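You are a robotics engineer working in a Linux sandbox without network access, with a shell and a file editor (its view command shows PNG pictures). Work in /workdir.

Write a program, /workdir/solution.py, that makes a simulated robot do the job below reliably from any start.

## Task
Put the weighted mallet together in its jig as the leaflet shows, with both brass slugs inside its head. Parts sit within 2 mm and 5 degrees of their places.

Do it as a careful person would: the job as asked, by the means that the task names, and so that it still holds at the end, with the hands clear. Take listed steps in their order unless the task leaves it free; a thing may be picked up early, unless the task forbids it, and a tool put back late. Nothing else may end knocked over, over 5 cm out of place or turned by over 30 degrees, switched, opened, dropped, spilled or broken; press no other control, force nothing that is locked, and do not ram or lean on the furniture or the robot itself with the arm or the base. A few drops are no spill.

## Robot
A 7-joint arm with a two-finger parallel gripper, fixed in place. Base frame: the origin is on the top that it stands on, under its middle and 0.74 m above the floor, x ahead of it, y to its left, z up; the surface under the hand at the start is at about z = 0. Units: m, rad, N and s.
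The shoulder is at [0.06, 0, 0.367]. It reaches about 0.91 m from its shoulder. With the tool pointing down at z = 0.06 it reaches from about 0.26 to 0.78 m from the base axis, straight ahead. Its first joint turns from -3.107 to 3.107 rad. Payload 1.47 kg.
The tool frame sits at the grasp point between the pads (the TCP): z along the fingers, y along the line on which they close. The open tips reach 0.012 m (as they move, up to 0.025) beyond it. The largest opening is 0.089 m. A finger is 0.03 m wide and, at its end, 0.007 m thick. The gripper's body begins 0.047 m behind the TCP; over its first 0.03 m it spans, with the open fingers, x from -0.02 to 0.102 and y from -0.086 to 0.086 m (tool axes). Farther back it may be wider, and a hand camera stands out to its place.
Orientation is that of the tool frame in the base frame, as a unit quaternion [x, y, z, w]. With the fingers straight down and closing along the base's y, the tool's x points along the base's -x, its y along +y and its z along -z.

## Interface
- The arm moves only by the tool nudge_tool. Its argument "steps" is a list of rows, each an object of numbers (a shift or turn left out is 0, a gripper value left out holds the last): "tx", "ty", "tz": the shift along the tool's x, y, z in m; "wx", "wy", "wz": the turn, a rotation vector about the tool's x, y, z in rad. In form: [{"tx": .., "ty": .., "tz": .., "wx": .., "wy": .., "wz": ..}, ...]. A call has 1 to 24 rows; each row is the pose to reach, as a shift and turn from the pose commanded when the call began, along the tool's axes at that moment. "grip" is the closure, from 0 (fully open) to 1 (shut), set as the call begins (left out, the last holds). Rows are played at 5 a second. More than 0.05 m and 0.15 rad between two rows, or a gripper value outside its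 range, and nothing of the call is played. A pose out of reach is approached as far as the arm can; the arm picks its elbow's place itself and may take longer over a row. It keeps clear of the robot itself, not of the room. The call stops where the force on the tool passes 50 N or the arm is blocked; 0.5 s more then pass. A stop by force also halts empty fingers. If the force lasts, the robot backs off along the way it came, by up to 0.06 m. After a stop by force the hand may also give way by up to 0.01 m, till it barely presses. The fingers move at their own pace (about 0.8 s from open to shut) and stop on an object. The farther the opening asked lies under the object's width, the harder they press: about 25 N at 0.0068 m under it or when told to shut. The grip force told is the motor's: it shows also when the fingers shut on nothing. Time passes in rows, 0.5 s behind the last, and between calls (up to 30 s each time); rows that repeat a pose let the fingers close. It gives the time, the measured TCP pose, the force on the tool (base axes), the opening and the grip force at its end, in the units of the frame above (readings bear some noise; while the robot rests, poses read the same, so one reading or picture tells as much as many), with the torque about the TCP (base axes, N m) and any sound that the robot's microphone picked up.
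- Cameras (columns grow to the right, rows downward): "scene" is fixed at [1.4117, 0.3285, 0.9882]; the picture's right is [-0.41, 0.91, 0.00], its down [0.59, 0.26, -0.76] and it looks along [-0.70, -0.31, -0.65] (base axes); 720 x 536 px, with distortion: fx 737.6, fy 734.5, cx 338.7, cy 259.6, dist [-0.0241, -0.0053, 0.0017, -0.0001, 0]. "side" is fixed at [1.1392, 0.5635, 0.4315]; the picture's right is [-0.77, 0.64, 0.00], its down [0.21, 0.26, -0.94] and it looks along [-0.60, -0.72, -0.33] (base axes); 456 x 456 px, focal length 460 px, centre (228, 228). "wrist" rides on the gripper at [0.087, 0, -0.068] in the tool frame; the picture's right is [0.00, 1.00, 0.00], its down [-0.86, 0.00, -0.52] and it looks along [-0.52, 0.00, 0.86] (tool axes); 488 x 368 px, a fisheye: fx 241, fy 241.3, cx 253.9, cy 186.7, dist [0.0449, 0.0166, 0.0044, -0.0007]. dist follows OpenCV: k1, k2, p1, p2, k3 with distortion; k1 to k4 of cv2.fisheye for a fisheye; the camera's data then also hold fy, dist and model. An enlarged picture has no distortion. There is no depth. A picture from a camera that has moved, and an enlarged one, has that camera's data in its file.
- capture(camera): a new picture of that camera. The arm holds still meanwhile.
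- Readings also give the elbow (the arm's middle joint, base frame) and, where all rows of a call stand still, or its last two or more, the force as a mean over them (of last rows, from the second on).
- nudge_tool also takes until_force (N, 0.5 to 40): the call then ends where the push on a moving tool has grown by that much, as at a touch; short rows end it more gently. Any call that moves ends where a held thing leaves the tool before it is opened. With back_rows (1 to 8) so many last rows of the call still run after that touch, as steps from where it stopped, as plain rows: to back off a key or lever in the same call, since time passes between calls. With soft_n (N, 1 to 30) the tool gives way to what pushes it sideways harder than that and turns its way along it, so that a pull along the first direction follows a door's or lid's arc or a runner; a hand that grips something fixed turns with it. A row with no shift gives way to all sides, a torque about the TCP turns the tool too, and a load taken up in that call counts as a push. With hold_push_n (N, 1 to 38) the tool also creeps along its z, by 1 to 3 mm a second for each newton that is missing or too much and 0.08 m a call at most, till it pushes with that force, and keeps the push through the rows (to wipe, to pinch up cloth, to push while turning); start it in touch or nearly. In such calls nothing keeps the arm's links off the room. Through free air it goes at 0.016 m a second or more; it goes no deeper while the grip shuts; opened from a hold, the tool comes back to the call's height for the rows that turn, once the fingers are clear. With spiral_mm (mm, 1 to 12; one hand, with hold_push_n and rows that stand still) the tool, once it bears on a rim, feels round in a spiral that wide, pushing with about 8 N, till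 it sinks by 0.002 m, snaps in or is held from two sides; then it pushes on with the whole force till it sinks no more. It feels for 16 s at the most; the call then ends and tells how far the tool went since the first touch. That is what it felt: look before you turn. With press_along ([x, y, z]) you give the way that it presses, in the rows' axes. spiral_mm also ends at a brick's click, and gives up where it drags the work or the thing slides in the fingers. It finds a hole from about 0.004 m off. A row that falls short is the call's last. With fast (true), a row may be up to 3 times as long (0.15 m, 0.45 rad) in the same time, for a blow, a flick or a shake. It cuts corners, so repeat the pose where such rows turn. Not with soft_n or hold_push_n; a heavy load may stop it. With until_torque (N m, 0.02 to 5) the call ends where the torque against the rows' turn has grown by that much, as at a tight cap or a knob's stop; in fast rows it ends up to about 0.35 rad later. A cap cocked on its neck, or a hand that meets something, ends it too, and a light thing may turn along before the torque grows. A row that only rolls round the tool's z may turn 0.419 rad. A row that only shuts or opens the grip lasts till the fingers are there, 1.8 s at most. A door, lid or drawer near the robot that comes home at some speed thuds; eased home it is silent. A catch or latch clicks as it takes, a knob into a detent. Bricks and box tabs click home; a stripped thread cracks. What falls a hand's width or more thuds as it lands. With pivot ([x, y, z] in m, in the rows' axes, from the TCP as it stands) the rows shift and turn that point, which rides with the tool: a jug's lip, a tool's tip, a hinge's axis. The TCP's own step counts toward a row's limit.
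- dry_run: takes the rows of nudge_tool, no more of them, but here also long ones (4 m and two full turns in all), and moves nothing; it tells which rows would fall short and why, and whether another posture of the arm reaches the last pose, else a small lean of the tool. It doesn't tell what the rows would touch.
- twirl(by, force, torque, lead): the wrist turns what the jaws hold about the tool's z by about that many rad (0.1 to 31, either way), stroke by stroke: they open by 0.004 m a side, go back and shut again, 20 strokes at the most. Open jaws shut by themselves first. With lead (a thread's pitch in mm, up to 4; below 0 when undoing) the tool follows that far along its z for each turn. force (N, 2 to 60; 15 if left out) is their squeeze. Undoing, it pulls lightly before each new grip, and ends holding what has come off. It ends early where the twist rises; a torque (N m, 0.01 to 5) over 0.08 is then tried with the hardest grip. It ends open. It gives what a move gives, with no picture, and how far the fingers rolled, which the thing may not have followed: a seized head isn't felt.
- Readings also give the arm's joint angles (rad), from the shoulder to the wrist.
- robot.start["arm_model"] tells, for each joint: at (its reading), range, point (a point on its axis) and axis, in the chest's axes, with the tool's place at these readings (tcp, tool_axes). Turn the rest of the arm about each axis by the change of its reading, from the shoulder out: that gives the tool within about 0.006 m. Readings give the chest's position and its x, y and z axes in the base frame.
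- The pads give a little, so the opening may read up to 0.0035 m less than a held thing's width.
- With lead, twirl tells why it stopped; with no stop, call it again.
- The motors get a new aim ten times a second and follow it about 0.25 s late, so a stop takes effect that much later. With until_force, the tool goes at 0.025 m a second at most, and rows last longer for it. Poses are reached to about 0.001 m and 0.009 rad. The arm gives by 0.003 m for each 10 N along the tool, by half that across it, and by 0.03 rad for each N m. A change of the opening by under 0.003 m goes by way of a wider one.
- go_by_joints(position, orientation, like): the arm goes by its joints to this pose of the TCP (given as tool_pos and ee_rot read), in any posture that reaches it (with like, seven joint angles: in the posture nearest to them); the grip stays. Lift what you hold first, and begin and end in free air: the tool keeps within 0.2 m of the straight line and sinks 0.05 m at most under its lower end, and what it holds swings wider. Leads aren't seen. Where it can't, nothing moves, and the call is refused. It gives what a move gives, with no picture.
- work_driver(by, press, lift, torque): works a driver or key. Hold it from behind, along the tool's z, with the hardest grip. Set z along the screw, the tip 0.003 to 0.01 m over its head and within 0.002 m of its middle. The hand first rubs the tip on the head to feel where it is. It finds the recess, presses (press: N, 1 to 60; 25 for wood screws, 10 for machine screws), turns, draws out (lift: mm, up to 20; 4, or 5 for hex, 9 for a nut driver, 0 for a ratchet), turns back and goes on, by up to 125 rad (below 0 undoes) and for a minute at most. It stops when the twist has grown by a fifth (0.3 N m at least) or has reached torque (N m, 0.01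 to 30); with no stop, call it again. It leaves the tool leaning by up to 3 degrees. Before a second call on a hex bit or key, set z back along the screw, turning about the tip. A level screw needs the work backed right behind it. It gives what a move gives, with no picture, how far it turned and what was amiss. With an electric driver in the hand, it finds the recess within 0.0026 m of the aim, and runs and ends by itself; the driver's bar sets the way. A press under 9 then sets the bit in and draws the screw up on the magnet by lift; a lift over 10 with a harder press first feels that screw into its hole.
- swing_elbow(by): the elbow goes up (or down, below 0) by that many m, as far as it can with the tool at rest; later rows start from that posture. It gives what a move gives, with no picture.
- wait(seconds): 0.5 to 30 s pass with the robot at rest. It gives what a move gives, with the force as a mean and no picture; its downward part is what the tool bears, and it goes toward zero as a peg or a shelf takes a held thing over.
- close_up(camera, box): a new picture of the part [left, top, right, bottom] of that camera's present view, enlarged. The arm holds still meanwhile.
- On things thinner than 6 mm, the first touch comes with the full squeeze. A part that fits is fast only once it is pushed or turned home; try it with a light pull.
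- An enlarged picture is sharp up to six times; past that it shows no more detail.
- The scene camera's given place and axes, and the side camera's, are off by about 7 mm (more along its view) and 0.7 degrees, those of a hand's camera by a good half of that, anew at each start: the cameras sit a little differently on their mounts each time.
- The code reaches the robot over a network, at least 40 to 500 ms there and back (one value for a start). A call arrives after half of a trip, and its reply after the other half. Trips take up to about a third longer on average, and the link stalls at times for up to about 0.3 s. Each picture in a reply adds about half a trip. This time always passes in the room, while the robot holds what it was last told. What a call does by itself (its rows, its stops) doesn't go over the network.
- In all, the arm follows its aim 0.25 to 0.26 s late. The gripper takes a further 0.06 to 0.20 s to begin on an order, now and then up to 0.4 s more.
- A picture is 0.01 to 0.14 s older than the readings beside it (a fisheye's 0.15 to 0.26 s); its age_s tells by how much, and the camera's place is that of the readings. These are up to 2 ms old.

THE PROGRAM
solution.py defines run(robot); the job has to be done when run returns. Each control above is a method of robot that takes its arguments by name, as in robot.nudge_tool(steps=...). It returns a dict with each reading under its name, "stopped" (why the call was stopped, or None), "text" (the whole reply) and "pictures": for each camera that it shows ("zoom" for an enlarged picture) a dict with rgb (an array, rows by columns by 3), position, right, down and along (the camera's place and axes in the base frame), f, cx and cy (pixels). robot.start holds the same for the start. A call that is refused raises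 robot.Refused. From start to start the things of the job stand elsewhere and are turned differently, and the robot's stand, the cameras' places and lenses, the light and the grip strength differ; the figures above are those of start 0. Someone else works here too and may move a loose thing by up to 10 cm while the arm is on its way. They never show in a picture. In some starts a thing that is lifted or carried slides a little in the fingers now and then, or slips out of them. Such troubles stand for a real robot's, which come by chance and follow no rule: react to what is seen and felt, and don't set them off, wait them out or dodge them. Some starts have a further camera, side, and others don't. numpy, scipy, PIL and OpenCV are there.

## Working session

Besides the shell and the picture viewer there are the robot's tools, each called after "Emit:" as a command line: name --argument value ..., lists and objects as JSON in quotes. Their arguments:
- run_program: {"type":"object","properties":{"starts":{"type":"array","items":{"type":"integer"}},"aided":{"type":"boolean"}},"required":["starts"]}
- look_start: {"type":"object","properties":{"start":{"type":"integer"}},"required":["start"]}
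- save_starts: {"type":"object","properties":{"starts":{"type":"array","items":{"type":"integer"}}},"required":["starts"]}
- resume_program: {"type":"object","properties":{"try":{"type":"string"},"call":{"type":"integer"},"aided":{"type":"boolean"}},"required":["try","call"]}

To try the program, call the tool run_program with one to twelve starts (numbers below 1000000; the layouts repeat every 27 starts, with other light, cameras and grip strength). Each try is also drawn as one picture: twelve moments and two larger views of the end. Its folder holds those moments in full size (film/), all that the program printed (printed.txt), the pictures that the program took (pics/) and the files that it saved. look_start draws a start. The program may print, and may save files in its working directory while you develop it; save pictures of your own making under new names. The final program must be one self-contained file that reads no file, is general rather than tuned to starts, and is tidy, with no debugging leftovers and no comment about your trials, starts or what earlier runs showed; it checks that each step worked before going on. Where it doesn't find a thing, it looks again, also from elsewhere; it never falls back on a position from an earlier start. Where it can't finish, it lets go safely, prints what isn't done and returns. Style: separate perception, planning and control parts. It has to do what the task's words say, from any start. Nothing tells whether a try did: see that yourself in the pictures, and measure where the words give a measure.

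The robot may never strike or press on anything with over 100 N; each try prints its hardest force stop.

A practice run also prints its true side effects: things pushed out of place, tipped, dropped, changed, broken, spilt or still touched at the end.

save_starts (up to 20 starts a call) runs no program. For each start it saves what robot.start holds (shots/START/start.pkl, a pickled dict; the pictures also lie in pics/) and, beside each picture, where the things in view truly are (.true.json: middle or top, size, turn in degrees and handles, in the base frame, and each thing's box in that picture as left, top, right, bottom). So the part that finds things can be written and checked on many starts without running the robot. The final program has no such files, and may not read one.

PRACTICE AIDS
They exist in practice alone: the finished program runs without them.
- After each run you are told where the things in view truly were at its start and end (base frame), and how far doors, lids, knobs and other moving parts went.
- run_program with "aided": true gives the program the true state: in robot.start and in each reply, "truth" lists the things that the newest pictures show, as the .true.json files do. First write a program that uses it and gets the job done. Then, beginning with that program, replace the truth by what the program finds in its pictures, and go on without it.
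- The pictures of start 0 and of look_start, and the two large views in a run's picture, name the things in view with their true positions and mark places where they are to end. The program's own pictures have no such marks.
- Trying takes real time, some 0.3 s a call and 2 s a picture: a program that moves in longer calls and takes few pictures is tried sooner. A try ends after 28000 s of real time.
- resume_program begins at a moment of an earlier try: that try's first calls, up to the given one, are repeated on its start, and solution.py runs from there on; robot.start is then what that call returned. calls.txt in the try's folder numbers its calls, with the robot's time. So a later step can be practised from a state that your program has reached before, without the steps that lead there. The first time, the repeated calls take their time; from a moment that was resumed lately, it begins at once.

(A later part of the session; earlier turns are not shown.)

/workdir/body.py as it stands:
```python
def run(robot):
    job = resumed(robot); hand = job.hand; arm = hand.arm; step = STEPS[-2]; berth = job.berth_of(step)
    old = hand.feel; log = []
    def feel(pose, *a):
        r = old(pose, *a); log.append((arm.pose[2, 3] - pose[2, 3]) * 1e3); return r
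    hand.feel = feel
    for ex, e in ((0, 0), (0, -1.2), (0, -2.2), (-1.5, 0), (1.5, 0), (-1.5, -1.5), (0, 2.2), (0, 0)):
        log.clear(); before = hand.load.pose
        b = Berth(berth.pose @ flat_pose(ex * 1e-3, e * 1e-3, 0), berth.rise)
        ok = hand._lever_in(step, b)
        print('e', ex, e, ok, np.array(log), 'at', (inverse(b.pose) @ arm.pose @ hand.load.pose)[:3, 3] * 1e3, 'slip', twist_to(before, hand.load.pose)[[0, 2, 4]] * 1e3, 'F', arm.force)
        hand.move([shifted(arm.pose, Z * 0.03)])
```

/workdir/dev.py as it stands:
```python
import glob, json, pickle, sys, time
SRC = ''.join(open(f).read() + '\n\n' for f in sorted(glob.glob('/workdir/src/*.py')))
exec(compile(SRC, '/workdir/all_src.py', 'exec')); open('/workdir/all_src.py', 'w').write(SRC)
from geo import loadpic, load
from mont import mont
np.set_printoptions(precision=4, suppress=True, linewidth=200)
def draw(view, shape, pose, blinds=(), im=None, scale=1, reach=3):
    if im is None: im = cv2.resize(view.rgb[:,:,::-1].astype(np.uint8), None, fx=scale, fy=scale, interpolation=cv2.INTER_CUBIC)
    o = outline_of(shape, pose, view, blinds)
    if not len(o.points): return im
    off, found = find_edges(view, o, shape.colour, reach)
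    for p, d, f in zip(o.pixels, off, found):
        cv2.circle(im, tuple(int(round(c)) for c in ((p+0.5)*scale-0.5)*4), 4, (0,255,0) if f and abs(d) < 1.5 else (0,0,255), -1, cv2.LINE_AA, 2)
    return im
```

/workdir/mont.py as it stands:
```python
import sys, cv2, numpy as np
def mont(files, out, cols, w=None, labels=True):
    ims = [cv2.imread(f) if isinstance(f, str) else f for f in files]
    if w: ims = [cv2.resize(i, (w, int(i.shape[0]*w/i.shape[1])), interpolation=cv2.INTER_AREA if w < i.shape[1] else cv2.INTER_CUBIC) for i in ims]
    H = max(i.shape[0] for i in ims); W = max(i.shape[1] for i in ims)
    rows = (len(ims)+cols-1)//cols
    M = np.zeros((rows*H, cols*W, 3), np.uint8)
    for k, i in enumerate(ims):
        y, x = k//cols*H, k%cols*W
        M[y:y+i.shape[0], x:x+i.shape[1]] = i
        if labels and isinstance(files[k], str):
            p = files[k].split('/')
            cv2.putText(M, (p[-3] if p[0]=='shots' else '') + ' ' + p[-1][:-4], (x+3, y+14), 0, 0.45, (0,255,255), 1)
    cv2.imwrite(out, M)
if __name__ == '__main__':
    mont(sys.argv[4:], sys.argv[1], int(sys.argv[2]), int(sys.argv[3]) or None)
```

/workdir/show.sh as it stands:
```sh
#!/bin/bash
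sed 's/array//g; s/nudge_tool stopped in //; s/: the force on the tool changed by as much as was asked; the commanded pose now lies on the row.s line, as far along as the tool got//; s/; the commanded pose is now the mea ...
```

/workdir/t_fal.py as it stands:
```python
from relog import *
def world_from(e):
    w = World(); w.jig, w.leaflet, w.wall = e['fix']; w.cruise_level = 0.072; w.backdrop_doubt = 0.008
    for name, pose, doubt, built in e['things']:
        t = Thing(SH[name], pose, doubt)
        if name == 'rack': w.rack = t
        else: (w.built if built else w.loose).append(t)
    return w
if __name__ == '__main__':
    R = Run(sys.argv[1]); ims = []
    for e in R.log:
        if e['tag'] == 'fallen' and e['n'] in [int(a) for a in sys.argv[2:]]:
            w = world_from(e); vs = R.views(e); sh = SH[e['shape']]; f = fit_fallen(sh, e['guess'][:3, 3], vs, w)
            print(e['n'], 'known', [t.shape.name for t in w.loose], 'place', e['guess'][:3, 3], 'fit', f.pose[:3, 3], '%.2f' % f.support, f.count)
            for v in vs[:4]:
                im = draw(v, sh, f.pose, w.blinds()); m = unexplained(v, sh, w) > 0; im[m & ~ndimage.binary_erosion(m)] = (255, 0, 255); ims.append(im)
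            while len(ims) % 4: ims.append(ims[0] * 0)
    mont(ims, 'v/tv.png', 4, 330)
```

```bash
cd /workdir && cat src/i_job.py debug.py mkresume.py
```

```text
# =============================================================================
# The job
# =============================================================================

@dataclass(eq=False)
class Step:
    """One part of the mallet."""
    name: str
    shape: Shape
    place: tuple            # in the jig's frame
    depth: float            # how deep the hand puts it in
    force: float            # how hard it may be pushed
    mate: Shape = None      # what it joins
    drop: float = 0.0       # how far it slides on by itself


SIDES = (('right', -1), ('left', 1))
CORE_Y = HOLE_Y + 0.0004    # the cores are set at the outer end of their play, which leaves the handle most room
STEPS = [Step('lower cheek', CHEEK, (0, 0, 0.02), 0.008, 10),
         *(Step(f'{end} {side} dowel', DOWEL, (a * HOLE_X, b * HOLE_Y, 0.04), 0.016, 14, CHEEK)
           for side, b in SIDES for end, a in (('front', -1), ('rear', 1))),
         *(Step(f'{side} core', CORE, (0, b * CORE_Y, 0.04), 0.04, 12, CHEEK) for side, b in SIDES),
         *(Step(f'{side} slug', SLUG, (0, b * CORE_Y, 0.0395), 0.011, 10, CORE, drop=0.013) for side, b in SIDES),
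         Step('handle', HANDLE, (NECK_TO_MIDDLE, 0, 0.04), 0.024, 14),
         Step('upper cheek', CHEEK, (0, 0, 0.06), 0.016, 15)]
TALLEST_PART = 0.068
MATE_PLAY = 0.0007


class Scout:
    """Takes the hand's camera to where it sees what is wanted."""

    def __init__(self, hand):
        self.hand, self.arm, self.eyes, self.planner, self.world = hand, hand.arm, hand.eyes, hand.planner, hand.world

    def look_at(self, point, heights, unlike=()):
        """Goes to where the camera sees the point, turned away from the poses in unlike; gives the view or None."""
        def cost(lookout):
            turned = min([gap(lookout.pose, pose)[1] for pose in unlike] + [1.6])
            return lookout.cost + 0.6 * distance_of(self.arm.joints, lookout.joints) - 3 * turned

        for lookout in sorted(self.planner.lookouts(point, heights), key=cost)[:4]:
            with suppress(OutOfReach):
                self.hand.travel(lookout.pose, lookout.joints)
                if self.arm.opening < FULL_OPENING - 0.005:
                    self.arm.set_opening(FULL_OPENING)
                return self.eyes.wide()
        return None

    def look_round(self, point, heights, count):
        """Views of a point from several sides."""
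        visited = []
        for _ in range(count):
            view = self.look_at(point, heights, visited)
            if view is None:
                return
            visited.append(self.arm.pose)
            yield view

    def survey(self):
        """Finds the jig and what stands round it, and learns how the hand's camera sits."""
        world, eyes, arm = self.world, self.eyes, self.arm
        self.hand.move([shifted(arm.pose, Z * max(0.335 - arm.pose[2, 3], 0.0))], 0.02)
        if world.jig is None:
            self._spot_jig()
        eyes.spot_backdrop(eyes.overviews)
        views = []
        for view in self.look_round(moved(world.jig, (0.06, 0, 0.02)), (0.4, 0.45), 4):
            eyes.sight_jig(view)
            eyes.scan(eyes.corrected(view))
            views.append(view)
        eyes.overviews += [eyes.corrected(view) for view in views]
        is_plain = eyes.spot_backdrop(views + [eyes.first['scene']])
        world.backdrop_doubt, world.cruise_level = 0.008 if is_plain else 0.03, TALLEST_PART + 0.004
        for view in self.look_round(moved(world.jig, (0, 0, 0.02)), (0.19,), 3):
            eyes.sight_jig(view)
            eyes.scan(eyes.corrected(view))
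        if eyes.mount_doubt > 0.002:
            raise Trouble('the jig could not be measured')

    def _spot_jig(self):
        """Finds the jig in the first pictures or, failing that, from high above the bench."""
        eyes = self.eyes
        if eyes.spot_jig(eyes.overviews):
            return
        for angle in np.array([0, 45, -45, 90, -90]) * DEG:
            view = self.look_at(moved(flat_pose(*SHOULDER[:2], 0, angle), 0.42 * X), (0.42, 0.47))
            if view and eyes.spot_jig([view, eyes.wide('scene')]):
                return
        raise Trouble('the jig is not to be seen')

    def find(self, shape):
        """The loose parts of this shape, those nearest to the jig's head first; searches if none is known."""
        world = self.world
        if not world.loose_of(shape):
            places = [thing.position for thing in world.gone if thing.shape is shape]
            self.search(shape, places[-1] if places else world.jig[:3, 3])
        return sorted(world.loose_of(shape), key=lambda thing: np.linalg.norm(thing.position - world.jig[:3, 3]))

    def search(self, shape, start):
        """Looks for one more part of this shape, first about the start and then all over the bench."""
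        world, eyes = self.world, self.eyes
        missing, examined = world.missing(shape), []
        for view in self._sweep(start * (1, 1, 0) + Z * 0.015, 0.3 if shape is HANDLE else 0.25):
            eyes.scan(view)
            for place in eyes.suspects(shape, view)[:3]:
                if world.missing(shape) == missing and all(np.linalg.norm(place - other) > 0.03 for other in examined):
                    examined.append(place)
                    self.examine(shape, place)
            if world.missing(shape) < missing:
                return
        raise Trouble(f'the {shape.name} is not to be seen')

    def _sweep(self, start, height):
        """Views of the start from two sides, those of the fixed cameras, and then views of the rest of the bench."""
        unseen = self.eyes.bench_points()
        views = itertools.chain(self.look_round(start, (height, height + 0.08), 2),
                                (self.eyes.wide(camera) for camera in self.eyes.first if camera != 'wrist'))
        for _ in range(40):
            view = next(views, None)
            if view is None and len(unseen):
                point = unseen[np.linalg.norm(unseen - start, axis=1).argmin()]
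                unseen = unseen[np.linalg.norm(unseen - point, axis=1) > 0.05]
                view = self.look_at(point, (0.25, 0.33))
            if view and len(unseen):
                is_close = np.linalg.norm(unseen - view.eye, axis=1) < 0.45
                unseen = unseen[~(is_close & view.shows(unseen, self.world.blinds(), border=25))]
            if view:
                yield view

    def examine(self, shape, place):
        """Looks from several sides at what may be a part; if it is one, it is entered."""
        views = []
        for _ in self.look_round(place, (0.25, 0.32) if shape is HANDLE else (0.19, 0.26), 4):
            views += filter(None, [self.eyes.around(shape, place)])
            thing = self.eyes.fallen(shape, place, views) if len(views) > 2 else None
            if thing:
                self.world.loose.append(thing)
                return


class Job:
    def __init__(self, robot):
        self.world, arm = World(), Arm(robot)
        kinematics = Kinematics(robot.start)
        self.eyes = Eyes(robot, arm, kinematics, self.world)
        self.planner = Planner(kinematics, self.world)
        self.hand = Hand(arm, self.eyes, self.planner, self.world)
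        self.scout = Scout(self.hand)
        self.done = {}          # for each step that is done, its part

    def run(self):
        self.persist('jig', self.scout.survey, tries=3)
        for step in STEPS:
            self.persist(step.name, lambda: self.build(step))

    def persist(self, name, action, tries=10):
        for _ in range(tries):
            try:
                self.hand.back_out()
                return action()
            except Trouble as trouble:
                print(f'{name}: {trouble}')
        raise Trouble(f'gave up on the {name}')

    def finish(self):
        """Leaves the hand empty and clear of the work."""
        with suppress(Trouble):
            self.persist('hand', self._clear_hand, tries=3)
        left = [step.name for step in STEPS if step not in self.done]
        print(f'Not done: {", ".join(left)}.' if left else 'The mallet is put together.')

    def _clear_hand(self):
        if self.hand.load:
            self.hand.lay_aside()
        if self.world.jig is not None:
            self.scout.look_at(moved(self.world.jig, (0.06, 0, 0.02)), (0.3, 0.4))

    def seat_of(self, step):
        return self.world.jig @ pose_of(step.place)

    def berth_of(self, step):
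        """Where the hand lets go of a part: at its seat, moved by as much as its mate was seen to be."""
        leads = [thing.position - self.seat_of(other)[:3, 3] for other, thing in self.done.items()
                 if other.shape is step.mate and other.place[1] * step.place[1] >= 0]
        lead = np.clip(sum(leads, np.zeros(3)), -MATE_PLAY, MATE_PLAY) * (1, 1, 0)
        return Berth(shifted(self.seat_of(step), lead + Z * step.drop), step.depth + ENTRY_GAP)

    def build(self, step):
        """Puts one part in, and ends only when it has been seen to be home."""
        if self.world.fallen:
            self.account_for(self.world.fallen, step)
        if step in self.done:
            return
        berth = self.berth_of(step)
        if not self.hand.load:
            self.fetch(step.shape, berth)
        if not self.hand.insert(step, berth):
            self.hand.lay_aside()
            raise Trouble(f'the {step.shape.name} does not go in as it is held')
        if not self.confirm(step):
            self.world.fallen = Thing(step.shape, self.seat_of(step))
            self.account_for(self.world.fallen, step)
        if step not in self.done:
            raise Trouble(f'the {step.shape.name} is not home')

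    def confirm(self, step):
        """Looks whether a step's part is home; if so, the step is done."""
        pose = self.eyes.seated(step.shape, self.seat_of(step))
        if pose is not None:
            self.enter(step, Thing(step.shape, pose))
        return pose is not None

    def enter(self, step, thing):
        self.done[step], self.world.fallen = thing, None
        self.world.built.append(thing)

    def account_for(self, fallen, step):
        """Finds a part that has left the hand: in a seat that is open to it, or else lying somewhere."""
        world, shape = self.world, fallen.shape
        alike = itertools.takewhile(lambda other: other.shape is shape, STEPS[STEPS.index(step):])
        near = [other for other in alike if other not in self.done and gap(self.seat_of(other), fallen.pose)[0] < 0.13]
        if near:
            middle = np.mean([self.seat_of(other)[:3, 3] for other in near], 0)
            for _ in self.scout.look_round(middle, (0.17, 0.22), 3):
                if any(self.confirm(other) for other in near):
                    return
        known = world.loose_of(shape)
        self.scout.search(shape, fallen.position)
        world.fallen = None
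        thing = next(thing for thing in world.loose_of(shape) if thing not in known)
        for other in near:
            if is_home(shape, thing.pose, self.seat_of(other)):
                world.loose.remove(thing)
                self.enter(other, thing)

    def fetch(self, shape, berth):
        """Ends with a part of this shape in the hand, held so that it can be put down at the berth."""
        for _ in range(6):
            thing, pick, spot = self.choose(shape, berth)
            if self.hand.take(thing, pick):
                if not spot:
                    return
                if not self.hand.put_down(spot):
                    self.hand.lay_aside()
        raise Trouble(f'the {shape.name} could not be taken')

    def choose(self, shape, berth):
        """A part, the way to take it, and the spot on which it has to be taken anew, if it has."""
        for thing in self.scout.find(shape):
            plan, spot = self.planner.move(thing, berth), None
            if not plan:
                plan, spot = self.planner.detour(thing, berth, self.eyes.is_bench)
            if plan:
                return thing, plan[0], spot
        self.planner.barred.clear()
        self.world.forget(self.scout.find(shape)[0])
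        raise Trouble(f'there is no way to take the {shape.name}')


def run(robot):
    job = Job(robot)
    try:
        job.run()
    except Trouble as trouble:
        print(f'Stopped: {trouble}.')
    finally:
        job.finish()


# ---- development only
import time as _time, pickle as _pickle, traceback as _tb
np.set_printoptions(precision=1, suppress=True, linewidth=200)
_S = dict(t=0.0, truth=[], n=0, log=[], pics=0)


class _Spy:
    def __init__(self, robot):
        self._r = robot; self.start = robot.start; self.Refused = robot.Refused; self._see(robot.start)
    def _see(self, r):
        _S['t'] = r.get('time', _S['t']); _S['truth'] = r.get('truth') or _S['truth']
    def __getattr__(self, name):
        def call(**kw):
            _S['n'] += 1
            try: r = getattr(self._r, name)(**kw)
            except self.Refused as e:
                P('REFUSED', name, e, [np.round(v, 3).tolist() for v in kw.values()] if name == 'go_by_joints' else '', 'from', _S['job'].hand.arm.pose[:3,3].round(3).tolist(), _S['job'].hand.arm.joints.round(3).tolist()); raise
            self._see(r)
            if r.get('stopped'): P('   stop', name, r['stopped'], 'F', r.get('ft_force'))
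            if 'would fall short' in r: P('   dry', r['would fall short'][:150])
            for k in r:
                if 'sound' in k or 'hear' in k or 'microphone' in k: P('   SOUND', k, r[k])
            return r
        return call


def P(*a):
    with open('dbg.txt', 'a') as f: _print(f"[{_S['n']} {_S['t']:.0f}s]", *a, file=f)


_print = print
def print(*a):
    P('!!', *a); _print(*a)


def _err(shape, pose):
    c = [np.array(t['centre']) for t in _S['truth'] if t['name'].split()[-1] == shape.name]
    return min(((pose[:3, 3] - p) * 1e3 for p in c), key=np.linalg.norm) if c else None


def _wrap(owner, name, after):
    old = owner[name] if isinstance(owner, dict) else getattr(owner, name)
    def new(*a, **k):
        t = _time.process_time(); r = old(*a, **k); _S['cpu'] = _time.process_time() - t
        after(r, *a, **k); return r
    if isinstance(owner, dict): owner[name] = new
    else: setattr(owner, name, new)


def _lastfit(r, shape, guess, views, *a, **k):
    _S['fit', shape.name] = _S['last'] = (r, guess, views)
def _fs(shape=None):
    f = _S.get(('fit', shape.name) if shape else 'last', (Fit(None),))[0]; return 'sup %.2f n %d' % (f.support, f.count)
def _keep(tag, shape):
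    if ('fit', shape.name) not in _S: return
    fit, guess, views = _S['fit', shape.name]
    _S['log'].append(dict(tag=tag, n=_S['n'], shape=shape.name, guess=guess, pose=fit.pose, views=[(v.given_pose, v.pose, [(b.pose, b.half, b.rounding) for b in v.blinds], v.focal) for v in views],
                          tint=np.median(_S['job'].eyes.tints['wrist'], 0), tool=_S['job'].hand.arm.pose, truth=_S['truth'],
                          world=[(b.pose, b.half, b.rounding) for b in _S['job'].world.blinds()]))
def _scan(r, eyes, view):
    now = {id(t): t for t in eyes.world.things() if t not in eyes.world.built}; old = _S.get('known', {})
    new = [f'+{t.shape.name}{t.position[:2].round(3).tolist()}{"" if abs(t.pose[2,2])>.9 else "LYING"} e{_err(t.shape, t.pose)}' for k, t in now.items() if k not in old]
    new += [f'-{t.shape.name}' for k, t in old.items() if k not in now and k != _S.get('taken')]
    _S['known'] = now
    if new: P('scan', view.camera, 'cpu %.1f' % _S['cpu'], ' '.join(new))
def _take(r, hand, thing, pick):
    if r: _S['taken'] = id(thing)
    P('take', thing.shape.name, r, 'tilt %.0f' % (np.arccos(min(-pick.path[2][2, 2], 1)) / DEG), 'w %.1f' % (hand.arm.opening * 1e3), 'cost %.1f' % pick.cost, 'tight' * (pick.hold.play < 0.005))
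def _held(r, eyes, shape, in_hand):
    _keep('held', shape); P('  held', _fs(shape), None if r is None else (twist_to(in_hand, r)[[0, 1, 2, 4]] * 1e3, 'e', _err(shape, eyes.arm.pose @ r)))
def _seated(r, eyes, shape, pose):
    if shape is not SLUG: _keep('seated', shape)
    P('  seated', shape.name, r is not None, *(() if shape is SLUG else (_fs(shape), twist_to(pose, _S['fit', shape.name][0].pose) * 1e3)))
def _measure(r, eyes, thing, wide):
    _keep('measure', thing.shape); P('  measure', r, _fs(thing.shape), 'e', _err(thing.shape, thing.pose))
def _fallen(r, eyes, shape, place, views):
    w = eyes.world
    if ('fit', shape.name) in _S:
        _S['fit', shape.name] = (_S['ff'], pose_of(place), views); _keep('fallen', shape)
        _S['log'][-1]['things'] = [(t.shape.name, t.pose, t.doubt, t in w.built) for t in w.things()]; _S['log'][-1]['fix'] = (w.jig, w.leaflet, w.wall)
    f = _S['ff']; t = [t for t in _S['truth'] if t['name'].endswith(shape.name)]
    t = min(t, key=lambda t: np.linalg.norm(t['centre'] - place)) if t else {}
    P('  fallen', shape.name, r is not None, 'sup %.2f n %d' % (f.support, f.count), 'jig', (inverse(w.jig) @ f.pose)[:3, 3] * 1e3, 'tilt %.0f' % (np.arccos(abs(f.pose[2, 2])) / DEG), 'e', _err(shape, f.pose), 'true tilt', t.get('tilt'), 'cpu %.1f' % _S['cpu'])
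def _backdrop(r, eyes, views):
    w = eyes.world; l = inverse(w.jig) @ w.leaflet; a = inverse(w.jig) @ w.wall if w.wall is not None else np.eye(4)
    P('backdrop', r, _fs(), 'leaflet', (l[:2, 3] * 1e3), round(yaw_of(l) / DEG), 'e', _err(LEAFLET, w.leaflet @ pose_of((0, 0, .133))), 'wall', round(np.linalg.norm(a[:2, 3]), 3), round(yaw_of(a) / DEG), 'cpu %.1f' % _S['cpu'])
_wrap(globals(), 'fit_outline', _lastfit)
_wrap(globals(), 'fit_held', lambda r, shape, guess, tool, views, w: _lastfit(r, shape, guess, views))
_wrap(Eyes, 'scan', _scan); _wrap(Hand, 'take', _take); _wrap(Eyes, 'held', _held); _wrap(Eyes, 'seated', _seated); _wrap(Eyes, 'measure', _measure); _wrap(Eyes, 'spot_backdrop', _backdrop)
_wrap(Eyes, 'sight_jig', lambda r, e, v: P('sight', r, _fs(), twist_to(np.eye(4), e.mount) * 1e3, 'jig', e.world.jig[:2, 3] * 1e3, '%.2f' % (yaw_of(e.world.jig) / DEG), 'doubt %.1f' % (e.mount_doubt * 1e3)))
_wrap(Job, '__init__', lambda r, job, robot: _S.update(job=job))
_wrap(globals(), 'fit_fallen', lambda r, *a: _S.update(ff=r)); _wrap(Eyes, 'fallen', _fallen)
_wrap(Eyes, 'suspects', lambda r, e, shape, v: P('  suspects', v.camera, shape.name, [p[:2].round(3).tolist() for p in r[:4]]))
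_wrap(Planner, 'detour', lambda r, p, thing, *a: P('  detour', thing.shape.name, r[0] is not None, 'cpu %.0f' % _S['cpu']))
_old_open = Arm.set_opening
def _open(arm, opening):
    job = _S['job']
    if job.hand.load and opening > 0:
        P('  release at', (inverse(job.world.jig) @ arm.pose @ job.hand.load.pose)[:3, 3] * 1e3, 'F', arm.force)
    _old_open(arm, opening)
Arm.set_opening = _open
DROPS = 0.0
_rng = None
_old_bring = Hand.bring
def _bring(hand, berth):
    """test only: lose the part somewhere on its way"""
    global _rng
    _rng = _rng or np.random.default_rng(int(abs(hand.world.jig[0, 3]) * 1e7) % 100000)
    key = ('dropped', len(_S['job'].done))
    if key not in _S and _rng.random() < DROPS:
        _S[key] = True
        place = hand.access_to(berth)
        if place:
            share = min(_rng.uniform(0, 1.25), 1)
            route = hand.planner.route(hand.arm.joints, place.joints, hand.balls())
            if route is not None:
                nodes = np.vstack([hand.arm.joints, route]); d = np.r_[0, np.cumsum(distance_of(nodes[1:], nodes[:-1]))]
                q = np.array([np.interp(share * d[-1], d, nodes[:, k]) for k in range(7)])
                hand.travel(hand.planner.kinematics.forward(q)[0][0], q)
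                P('DROP', hand.load.shape.name, 'share %.2f' % share, (inverse(hand.world.jig) @ hand.arm.pose @ hand.load.pose)[:3, 3] * 1e3)
                _old_open(hand.arm, hand.load.width + 0.012); _old_open(hand.arm, 0); hand.check_load()
    return _old_bring(hand, berth)
Hand.bring = _bring
_run = run
def run(robot):
    t = _time.time()
    try: _run(_Spy(robot))
    except Exception: P('CRASH', _tb.format_exc()[-1500:])
    _pickle.dump(_S['log'], open('log.pkl', 'wb'))
    P('end real %.0f cpu %.0f' % (_time.time() - t, _time.process_time()))
"""mkresume.py run n body.py: solution.py = library + state of that run at logged call n + body"""
import sys, glob, pickle, base64, numpy as np
run, n, body = sys.argv[1], int(sys.argv[2]), sys.argv[3]
log = pickle.load(open(f'runs/{run}/log.pkl', 'rb'))
e = max((e for e in log if e['n'] <= n), key=lambda e: e['n'])
seated = [x for x in log if x['tag'] == 'seated' and x['n'] <= n]
st = pickle.load(open(sorted(glob.glob('shots/*/start.pkl'))[0], 'rb'))
L = lambda a: np.asarray(a).tolist()
data = dict(model=st['arm_model'], tint=L(e['tint']), given=L(e['views'][0][0]), taken=L(e['views'][0][1]), tool=L(e['tool']), pose=L(e['pose']), shape=e['shape'],
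            seat=L(seated[0]['guess']), seated=[(x['shape'], L(x['guess']), L(x['pose'])) for x in seated])
lib = '\n\n\n'.join(open(f).read().strip('\n') for f in sorted(glob.glob('src/*.py'))) + '\n'
open('solution.py', 'w').write(lib + f'\nD = {data!r}\n' + '''
np.set_printoptions(precision=1, suppress=True, linewidth=200)
def resumed(robot):
    robot.start['arm_model'] = D['model']
    job = Job(robot); w, eyes = job.world, job.eyes; A = np.array
    eyes.mount, eyes.mount_doubt = inverse(A(D['given'])) @ A(D['taken']), 0.001
    eyes.tints['wrist'] = [A(D['tint'])] * 5
    w.jig, w.cruise_level = shifted(A(D['seat']), -Z * 0.02), 0.072
    for step in STEPS:
        seen = [A(p) for s, g, p in D['seated'] if s == step.shape.name and gap(A(g), job.seat_of(step))[0] < 0.002]
        if seen or step.shape is SLUG: job.enter(step, Thing(step.shape, seen[-1] if seen else job.seat_of(step)))
    shape = next(s.shape for s in STEPS if s.shape.name == D['shape'])
    job.hand.load = Load(shape, inverse(A(D['tool'])) @ A(D['pose']), job.hand.arm.opening)
    return job
''' + open(body).read())
```

```bash
cd /workdir && ./show.sh 019_start32 200 | head -20; grep -h backdrop runs/01[6789]_start*/dbg.txt | sed 's/\[[0-9]* [0-9]*s\]//' | grep False | cut -c1-150; cat t_far.py | head -40; ls shots | tr '\n' ' '
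```

```text
1 2s backdrop False sup 0.17 n 240 leaflet -70.6 291. 1 e 100.3 6. 0. wall 0.0 0 cpu 3.9
5 11s sight True sup 0.83 n 267 -0. 1.8 -3.1 2.2 6.1 3.5 jig 412.9 222.7 -179.70 doubt 12.0
11 11s scan wrist cpu 4.6 +cheek0.636 0.233 e-7.3 -1.9 -0. +cheek0.526 0.363 e-7.7 -2. -0. +core0.666 0.369 e-7.8 -2.3 -0. +handle0.676 0.117 e-6.9 -1.2 -0. 
16 23s sight True sup 0.97 n 280 -4.6 0.8 -3. 2.8 0.5 4.8 jig 420.4 225.2 -179.88 doubt 2.0
23 23s scan wrist cpu 3.2 +dowel0.17 0.415 e 0.2 0.2 -0. +core0.741 0.03 e 1.7 -0.2 -0. +slug0.121 0.307 e 0.3 -0.4 -0.5 +slug0.046 0.274 e 0.3 -0.5 -0.5 +rack0.149 0.415 e-0.1 -0.3 -0. 
25 32s stop go_by_joints the arm was blocked forearm on something outside F 0.6 0.4 -0.1
25 32s !! jig: the arm was stopped the arm was blocked forearm on something outside
26 33s backdrop True sup 0.52 n 159 leaflet 27.4 303.8 12 e None wall 0.474 2 cpu 4.2
30 40s sight True sup 0.94 n 244 -4.6 0.9 -3.3 3. 0.4 5.4 jig 420.5 225.2 -179.92 doubt 1.7
31 40s scan wrist cpu 0.5 +dowel0.211 0.415 e-0.6 0.2 -0. +dowel0.127 0.415 e-0.6 0.4 -0. +dowel0.086 0.415 e-0.1 0.4 -0. 
36 47s sight True sup 0.89 n 248 -4.6 0.8 -3.3 2.7 0.5 5. jig 420.4 225.3 -179.91 doubt 1.5
40 51s sight True sup 0.91 n 258 -4.5 0.9 -3.5 3.2 0.3 5.2 jig 420.3 225.2 -179.93 doubt 1.4
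45 57s sight True sup 0.96 n 254 -4.5 1. -3.5 3.3 0.2 5.1 jig 420.4 225.2 -179.92 doubt 1.4
45 57s backdrop True sup 0.98 n 400 leaflet 39.9 299.1 11 e -0.1 2. -0. wall 0.458 -1 cpu 5.6
50 68s sight True sup 0.92 n 297 -3.9 0.8 -3.2 3.1 -0.6 6.7 jig 420.3 225. 179.99 doubt 0.8
54 73s sight True sup 0.90 n 245 -3.7 0.8 -3.1 2.9 -0.9 6.8 jig 420.4 225. 179.97 doubt 0.7
58 78s sight True sup 0.88 n 292 -3.8 1. -3. 3.4 -0.9 5.5 jig 420.4 225.2 -179.96 doubt 0.6
63 84s measure True sup 1.00 n 427 e 0.3 0.4 0. 
69 95s stop row 9: the held thing left the tool F 0.5 -0.1 0.2
69 95s !! lower cheek: the cheek has left the fingers
 backdrop False sup 0.36 n 242 leaflet [ 61.9 389.8] 1 e None wall 0.0 0 cpu 3.0
 backdrop False sup 0.36 n 242 leaflet [ 61.9 389.8] 1 e None wall 0.0 0 cpu 4.6
 backdrop False sup 0.17 n 240 leaflet [-70.6 291. ] 1 e [100.3   6.    0. ] wall 0.0 0 cpu 3.9
 backdrop False sup 0.33 n 215 leaflet [108.8 312.8] -1 e None wall 0.0 0 cpu 4.1
from t_plan import *
st = load(8); K = Kinematics(st)
if 'info' in sys.argv:
    print('range', np.c_[K.low, K.high].round(2).tolist())
    for q3 in (K.low[3], K.low[3] + .1, K.low[3] + .2, 0.3, .5, .7):
        t, p, a = K.forward(np.array([0, 1, 0, q3, 0, 0, 0.])); print(round(q3, 2), np.linalg.norm(p[0, 5] - p[0, 1]).round(4), np.linalg.norm(t[0, :3, 3] - p[0, 1]).round(4), np.linalg.norm(t[0, :3, 3] - p[0, 5]).round(4))
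    far = sorted([(round(float(np.linalg.norm(np.array(c[:2]) - SHOULDER[:2])), 3), s, n) for s in range(20) for (n, c), t in truth(s).items() if n in SH])[::-1]; print(far[:14])
for shape in (CORE, CHEEK, HANDLE, SLUG):
    if shape.name not in sys.argv: continue
    for r in (0.78, 0.82, 0.85, 0.88, 0.90, 0.92):
        line = f'{shape.name} {r}:'
        for yaw in (0, 10, 20, 30, 45, 60, 75, 90) if shape is not SLUG else (0,):
            W = World(); W.cruise_level = 0.072; W.jig = flat_pose(0.3, -0.4, 0, 0); th = Thing(shape, flat_pose(0.06 + r, 0, shape.size[2] / 2, yaw * DEG), 0.001); W.loose = [th]
            P = Planner(K, W); room = Room.of(W, but=[th]); src = P.berth_of(th); res = '-'
            for h in holds_of(shape, th.pose, awkward=True):
                a = P.access(shape, src, h, room, facing(th.pose))
                if a: res = f'{tilt(a):.0f}' + 'r' * (not h.is_square); break
            line += f' {res:>4}'
        print(line)
0 1 10 11 12 13 14 15 16 17 18 19 2 3 4 5 6 7 8 9 
```

```bash
cd /workdir && cat relog.py; cat t_find.py | head -60; cat t_fal2.py
```

```text
from dev import *
import os
class Run:
    def __init__(s, name):
        s.dir = f'/workdir/runs/{name}'; s.log = pickle.load(open(s.dir + '/log.pkl', 'rb'))
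        s.meta = {f: json.load(open(f[:-4] + '.json')) for f in sorted(glob.glob(s.dir + '/pics/*.png')) if os.path.exists(f[:-4] + '.json')}
    def views(s, e):
        out = []
        for given, pose, blinds, focal in e['views']:
            f = min(s.meta, key=lambda f: np.linalg.norm(np.array(s.meta[f]['position']) - given[:3, 3]) + np.linalg.norm(np.array(s.meta[f]['along']) - given[:3, 2]) + abs(s.meta[f]['f'] - focal[0]) * 1e-3)
            v = View(loadpic(f), blinds=[Box(*b) for b in blinds]); v.pose = pose; v.balance(e['tint']); v.file = f; v.is_enlarged = 'zoom' in f; v.camera = 'wrist'
            out.append(v)
        return out
SH = {s.name: s for s in (CHEEK, CORE, DOWEL, SLUG, HANDLE, STOPS, RACK)}
def picfile(run, n):
    calls = [int(l.split()[0]) for l in open(f'/workdir/runs/{run}/calls.txt') if l.split()[-1] in ('capture', 'close_up')]
    files = [f for f in sorted(glob.glob(f'/workdir/runs/{run}/pics/*.png'), key=lambda f: int(os.path.basename(f).split('_')[0])) if not os.path.basename(f).startswith('000_')]
    assert len(calls) == len(files), (len(calls), len(files))
    return files[max(k for k, c in enumerate(calls) if c <= n)]
def pic(run, n): return cv2.imread(picfile(run, n))
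from dev import *
class R:
    def __init__(s, st): s.start = st
ims = []
for s in map(int, sys.argv[1:]) if len(sys.argv) > 1 else range(20):
    st = load(s); J = Job(R(st)); t0 = time.time(); E, W = J.eyes, J.world
    ok = E.spot_jig(E.overviews); t1 = time.time(); pl = E.spot_backdrop(E.overviews); t2 = time.time()
    lt = [t for f in glob.glob(f'shots/{s}/pics/*.true.json') for t in json.load(open(f))['things'] if 'leaflet' in t['name']]
    le = (np.round((W.leaflet[:2,3]-lt[0]['centre'][:2])*1e3), round((yaw_of(W.leaflet)/DEG-lt[0]['yaw']+180)%360-180,1)) if lt else None
    a = inverse(W.jig) @ W.wall if W.wall is not None else np.eye(4)
    print(s, ok, pl, le, 'wall %.3f %.0f' % (np.linalg.norm(a[:2,3]), yaw_of(a)/DEG), 't %.1f %.1f' % (t1-t0, t2-t1))
from t_fal import *
for d in sorted(glob.glob(f'runs/{sys.argv[1]}_start*')):
    log = pickle.load(open(d + '/log.pkl', 'rb'))
    if not any(e['tag'] == 'fallen' for e in log): continue
    R = Run(d[5:])
    for e in R.log:
        if e['tag'] != 'fallen': continue
        w = world_from(e); vs = R.views(e); sh = SH[e['shape']]; place = e['guess'][:3, 3]
        ts = [t for t in e['truth'] if t['name'].endswith(sh.name) and min([np.linalg.norm(t['centre'] - o.position) for o in w.loose + w.built] + [1]) > 0.006]
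        if not ts: continue
        t = min(ts, key=lambda t: np.linalg.norm(t['centre'] - place)); off = np.linalg.norm((t['centre'] - place)[:2])
        if off > 0.04 + sh.size.max() / 4: continue
        f = fit_fallen(sh, place, vs, w)
        print(d[5:], e['n'], sh.name, len(vs), 'off %.0f' % (off * 1e3), 'old err %.1f' % (np.linalg.norm(e['pose'][:3, 3] - t['centre']) * 1e3), 'new err %.1f sup %.2f n %d low %.1f' % (np.linalg.norm(f.pose[:3, 3] - t['centre']) * 1e3, f.support, f.count, sh.lowest(f.pose) * 1e3))
```

```bash
cd /workdir && ./show.sh 019_start36 150 | awk '$1>=520' | head -50; cat dev.py; cat t_fal.py | head -20
```

```text
523 1049s take handle True tilt 0 w 23.6 cost 0.1 
527 1052s held sup 1.00 n 190 0.2 0.3 1.4 -11.9 e 1.8 0.1 -0.9
530 1058s stop row 7 F 0.8 -0.6 -0.2
530 1058s release at 160.2 -273.8 18.2 F 0.8 -0.6 -0.2
532 1061s !! handle: the handle could not be taken
536 1068s scan wrist cpu 0.2 +handle0.262 0.4LYING e 1.6 0.9 -0.2
536 1068s suspects wrist handle 
539 1074s suspects wrist handle 
540 1074s suspects scene handle 
541 1074s suspects side handle 0.023 0.376
553 1091s fallen handle False sup 0.00 n 0 jig 398.5 -249. 12. tilt 0 e -236.9 -23.3 -7. true tilt 90 cpu 0.3
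560 1103s fallen handle False sup 0.00 n 0 jig 398.5 -249. 12. tilt 0 e -236.9 -23.3 -7. true tilt 90 cpu 0.3
563 1108s suspects wrist handle 
566 1111s suspects wrist handle 0.36 0.445
579 1130s fallen handle False sup 0.00 n 0 jig 62.3 -319.4 12. tilt 0 e 99.5 46. -7. true tilt 90 cpu 0.4
583 1136s fallen handle False sup 0.11 n 318 jig 1.5 -421.6 158.1 tilt 39 e 160.6 147.9 139.1 true tilt 90 cpu 5.6
586 1145s suspects wrist handle 
589 1148s suspects wrist handle 
592 1152s suspects wrist handle 
595 1156s suspects wrist handle -0.228 0.259
602 1179s suspects wrist handle 
606 1186s suspects wrist handle 
609 1192s suspects wrist handle 
613 1198s suspects wrist handle 0.603 0.391
626 1218s fallen handle False sup 0.00 n 0 jig -181. -266.6 12. tilt 0 e 342.6 -7.7 -7. true tilt 90 cpu 0.4
630 1224s fallen handle False sup 0.35 n 227 jig -203.3 -154.5 200.2 tilt 46 e 364.5 -119.9 181.2 true tilt 90 cpu 5.8
633 1234s suspects wrist handle 0.227 0.451
645 1250s fallen handle False sup 0.00 n 0 jig 194.3 -325.2 12. tilt 0 e -32.5 52.2 -7. true tilt 90 cpu 0.4
650 1260s fallen handle False sup 0.00 n 80 jig -39.7 -544.7 20.7 tilt 79 e 202.2 270.9 1.7 true tilt 90 cpu 5.6
654 1271s suspects wrist handle 
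658 1278s suspects wrist handle 
662 1284s suspects wrist handle 
666 1292s suspects wrist handle -0.207 0.423
679 1310s fallen handle False sup 0.00 n 0 jig 629. -295.6 12. tilt 0 e -467.3 24.1 -7. true tilt 90 cpu 0.4
683 1315s fallen handle False sup 0.00 n 0 jig 629. -295.6 12. tilt 0 e -467.3 24.1 -7. true tilt 90 cpu 0.3
687 1322s suspects wrist handle 
690 1326s suspects wrist handle 
693 1330s suspects wrist handle -0.229 0.311 0.247 0.448
706 1374s suspects wrist handle 
709 1379s suspects wrist handle 
712 1383s suspects wrist handle -0.216 0.305 0.091 0.453
724 1399s fallen handle False sup 0.00 n 53 jig 441.8 -416.7 173.5 tilt 33 e -279.7 144.5 154.5 true tilt 90 cpu 3.0
728 1408s fallen handle False sup 0.00 n 62 jig 375.8 -390.8 204. tilt 23 e -213.8 118.4 185. true tilt 90 cpu 3.2
732 1420s suspects wrist handle 
736 1428s suspects wrist handle 
739 1432s suspects wrist handle 
743 1440s suspects wrist handle 
747 1461s suspects wrist handle 
750 1465s suspects wrist handle 
754 1474s suspects wrist handle 
import glob, json, pickle, sys, time
SRC = ''.join(open(f).read() + '\n\n' for f in sorted(glob.glob('/workdir/src/*.py')))
exec(compile(SRC, '/workdir/all_src.py', 'exec')); open('/workdir/all_src.py', 'w').write(SRC)
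from geo import loadpic, load
from mont import mont
np.set_printoptions(precision=4, suppress=True, linewidth=200)
def draw(view, shape, pose, blinds=(), im=None, scale=1, reach=3):
    if im is None: im = cv2.resize(view.rgb[:,:,::-1].astype(np.uint8), None, fx=scale, fy=scale, interpolation=cv2.INTER_CUBIC)
    o = outline_of(shape, pose, view, blinds)
    if not len(o.points): return im
    off, found = find_edges(view, o, shape.colour, reach)
    for p, d, f in zip(o.pixels, off, found):
        cv2.circle(im, tuple(int(round(c)) for c in ((p+0.5)*scale-0.5)*4), 4, (0,255,0) if f and abs(d) < 1.5 else (0,0,255), -1, cv2.LINE_AA, 2)
    return im
from relog import *
def world_from(e):
    w = World(); w.jig, w.leaflet, w.wall = e['fix']; w.cruise_level = 0.072; w.backdrop_doubt = 0.008
    for name, pose, doubt, built in e['things']:
        t = Thing(SH[name], pose, doubt)
        if name == 'rack': w.rack = t
        else: (w.built if built else w.loose).append(t)
    return w
if __name__ == '__main__':
    R = Run(sys.argv[1]); ims = []
    for e in R.log:
        if e['tag'] == 'fallen' and e['n'] in [int(a) for a in sys.argv[2:]]:
            w = world_from(e); vs = R.views(e); sh = SH[e['shape']]; f = fit_fallen(sh, e['guess'][:3, 3], vs, w)
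            print(e['n'], 'known', [t.shape.name for t in w.loose], 'place', e['guess'][:3, 3], 'fit', f.pose[:3, 3], '%.2f' % f.support, f.count)
            for v in vs[:4]:
                im = draw(v, sh, f.pose, w.blinds()); m = unexplained(v, sh, w) > 0; im[m & ~ndimage.binary_erosion(m)] = (255, 0, 255); ims.append(im)
            while len(ims) % 4: ims.append(ims[0] * 0)
    mont(ims, 'v/tv.png', 4, 330)
```

```bash
cd /workdir && ./show.sh 019_start36 130 | awk '$1>=395 && $1<=536' | grep -v ' held ' | head -70; cat runs/019_start36/printed.txt
```

```text
397 657s scan wrist cpu 1.2 +handle0.312 0.12LYING e -7.1 0.5 -13.2 -handle
397 657s suspects wrist handle 0.491 0.439
397 657s detour handle True cpu 46
402 693s measure True sup 0.58 n 238 e -16.9 1.3 -13.2
408 704s take handle True tilt 0 w 23.6 cost 1.4 
414 748s stop row 8 F -0.1 -0.8 0.1
414 748s release at 118.9 -272.3 19.3 F -0.1 -0.8 0.1
420 757s suspects wrist handle 0.335 0.398
432 773s fallen handle True sup 1.00 n 311 jig 101.7 -273.5 18.8 tilt 90 e 0.9 1.2 -0.2 true tilt 90 cpu 6.2
432 773s detour handle True cpu 46
436 808s scan wrist cpu 0.1 +handle0.32 0.399LYING e 0.9 1.2 -0.2
437 808s measure True sup 1.00 n 264 e 2.5 1. -0.2
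443 820s take handle True tilt 0 w 23.6 cost 0.1 
450 829s release at -80.2 -274.2 18.2 F 0.5 0.2 0.5
452 833s detour handle True cpu 38
456 867s scan wrist cpu 0.2 +handle0.501 0.399LYING e 1.9 0.1 -0.2
457 867s measure True sup 1.00 n 265 e 2.3 0.2 -0.2
463 878s take handle True tilt 0 w 23.7 cost 0.2 
470 886s release at 81.4 -273.1 18. F 0.7 0.6 0.6
472 890s detour handle True cpu 42
476 924s scan wrist cpu 0.1 +handle0.339 0.399LYING e 2.3 -0.1 -0.2
477 924s measure True sup 1.00 n 265 e 2.4 -0. -0.2
483 935s take handle True tilt 0 w 23.7 cost 0.1 
490 943s stop row 7 F -1.5 -0.9 -0.8
490 943s release at 161.2 -274.3 17.3 F -1.5 -0.9 -0.8
492 947s detour handle True cpu 38
496 980s scan wrist cpu 0.1 +handle0.26 0.401LYING e 1.9 0.5 -0.2
497 980s measure True sup 1.00 n 264 e 2.3 0.6 -0.2
503 992s take handle True tilt 0 w 23.6 cost 0.1 
510 1000s stop row 7 F -0.7 -0.6 -0.2
510 1000s release at 79.6 -273.9 17.9 F -0.7 -0.6 -0.2
512 1004s detour handle True cpu 41
516 1038s scan wrist cpu 0.2 +handle0.341 0.4LYING e 1.5 0.5 -0.2
517 1038s measure True sup 1.00 n 265 e 1.9 0.6 -0.2
523 1049s take handle True tilt 0 w 23.6 cost 0.1 
530 1058s stop row 7 F 0.8 -0.6 -0.2
530 1058s release at 160.2 -273.8 18.2 F 0.8 -0.6 -0.2
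532 1061s !! handle: the handle could not be taken
536 1068s scan wrist cpu 0.2 +handle0.262 0.4LYING e 1.6 0.9 -0.2
536 1068s suspects wrist handle 
handle: the handle is not home
handle: the fingers did not close on the handle
handle: the arm fell short of its aim
handle: there is no way to take the handle
handle: the handle could not be taken
handle: the handle is not to be seen
handle: the handle is not to be seen
handle: the handle is not to be seen
handle: the handle is not to be seen
handle: the handle is not to be seen
Stopped: gave up on the handle.
Not done: handle, upper cheek.
```

```bash
cd /workdir && awk '$1>=408 && $1<=421 || $1>=523 && $1<=537' runs/019_start36/calls.txt | cut -c1-100; ls runs/019_start36 | head -20; grep -n "def fetch" -A14 runs/019_start36/solution.py 2>/dev/null
```

```text
408 704.2 s nudge_tool
409 706.9 s go_by_joints
410 708.1 s wait
411 708.4 s close_up
412 708.7 s capture
413 745.1 s nudge_tool
414 747.5 s nudge_tool
415 748.8 s nudge_tool
416 751.3 s nudge_tool
417 754.5 s go_by_joints
418 755.8 s wait
419 757.3 s nudge_tool
420 757.5 s capture
421 761.2 s go_by_joints
523 1049.4 s nudge_tool
524 1050.8 s go_by_joints
525 1052.0 s wait
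526 1052.3 s close_up
527 1052.6 s capture
528 1053.2 s dry_run
529 1055.3 s nudge_tool
530 1057.5 s nudge_tool
531 1058.8 s nudge_tool
532 1061.4 s nudge_tool
533 1064.4 s go_by_joints
534 1065.7 s wait
535 1068.2 s nudge_tool
536 1068.5 s capture
537 1073.2 s go_by_joints
calls.txt
dbg.txt
film
film.png
log.pkl
pics
printed.txt
solution.py
2353:    def fetch(self, shape, berth):
2354-        """Ends with a part of this shape in the hand, held so that it can be put down at the berth."""
2355-        for _ in range(6):
2356-            thing, pick, spot = self.choose(shape, berth)
2357-            if self.hand.take(thing, pick):
2358-                if not spot:
2359-                    return
2360-                if not self.hand.put_down(spot):
2361-                    self.hand.lay_aside()
2362-        raise Trouble(f'the {shape.name} could not be taken')
2363-
2364-    def choose(self, shape, berth):
2365-        """A part, the way to take it, and the spot on which it has to be taken anew, if it has."""
2366-        for thing in self.scout.find(shape):
2367-            plan, spot = self.planner.move(thing, berth), None
```

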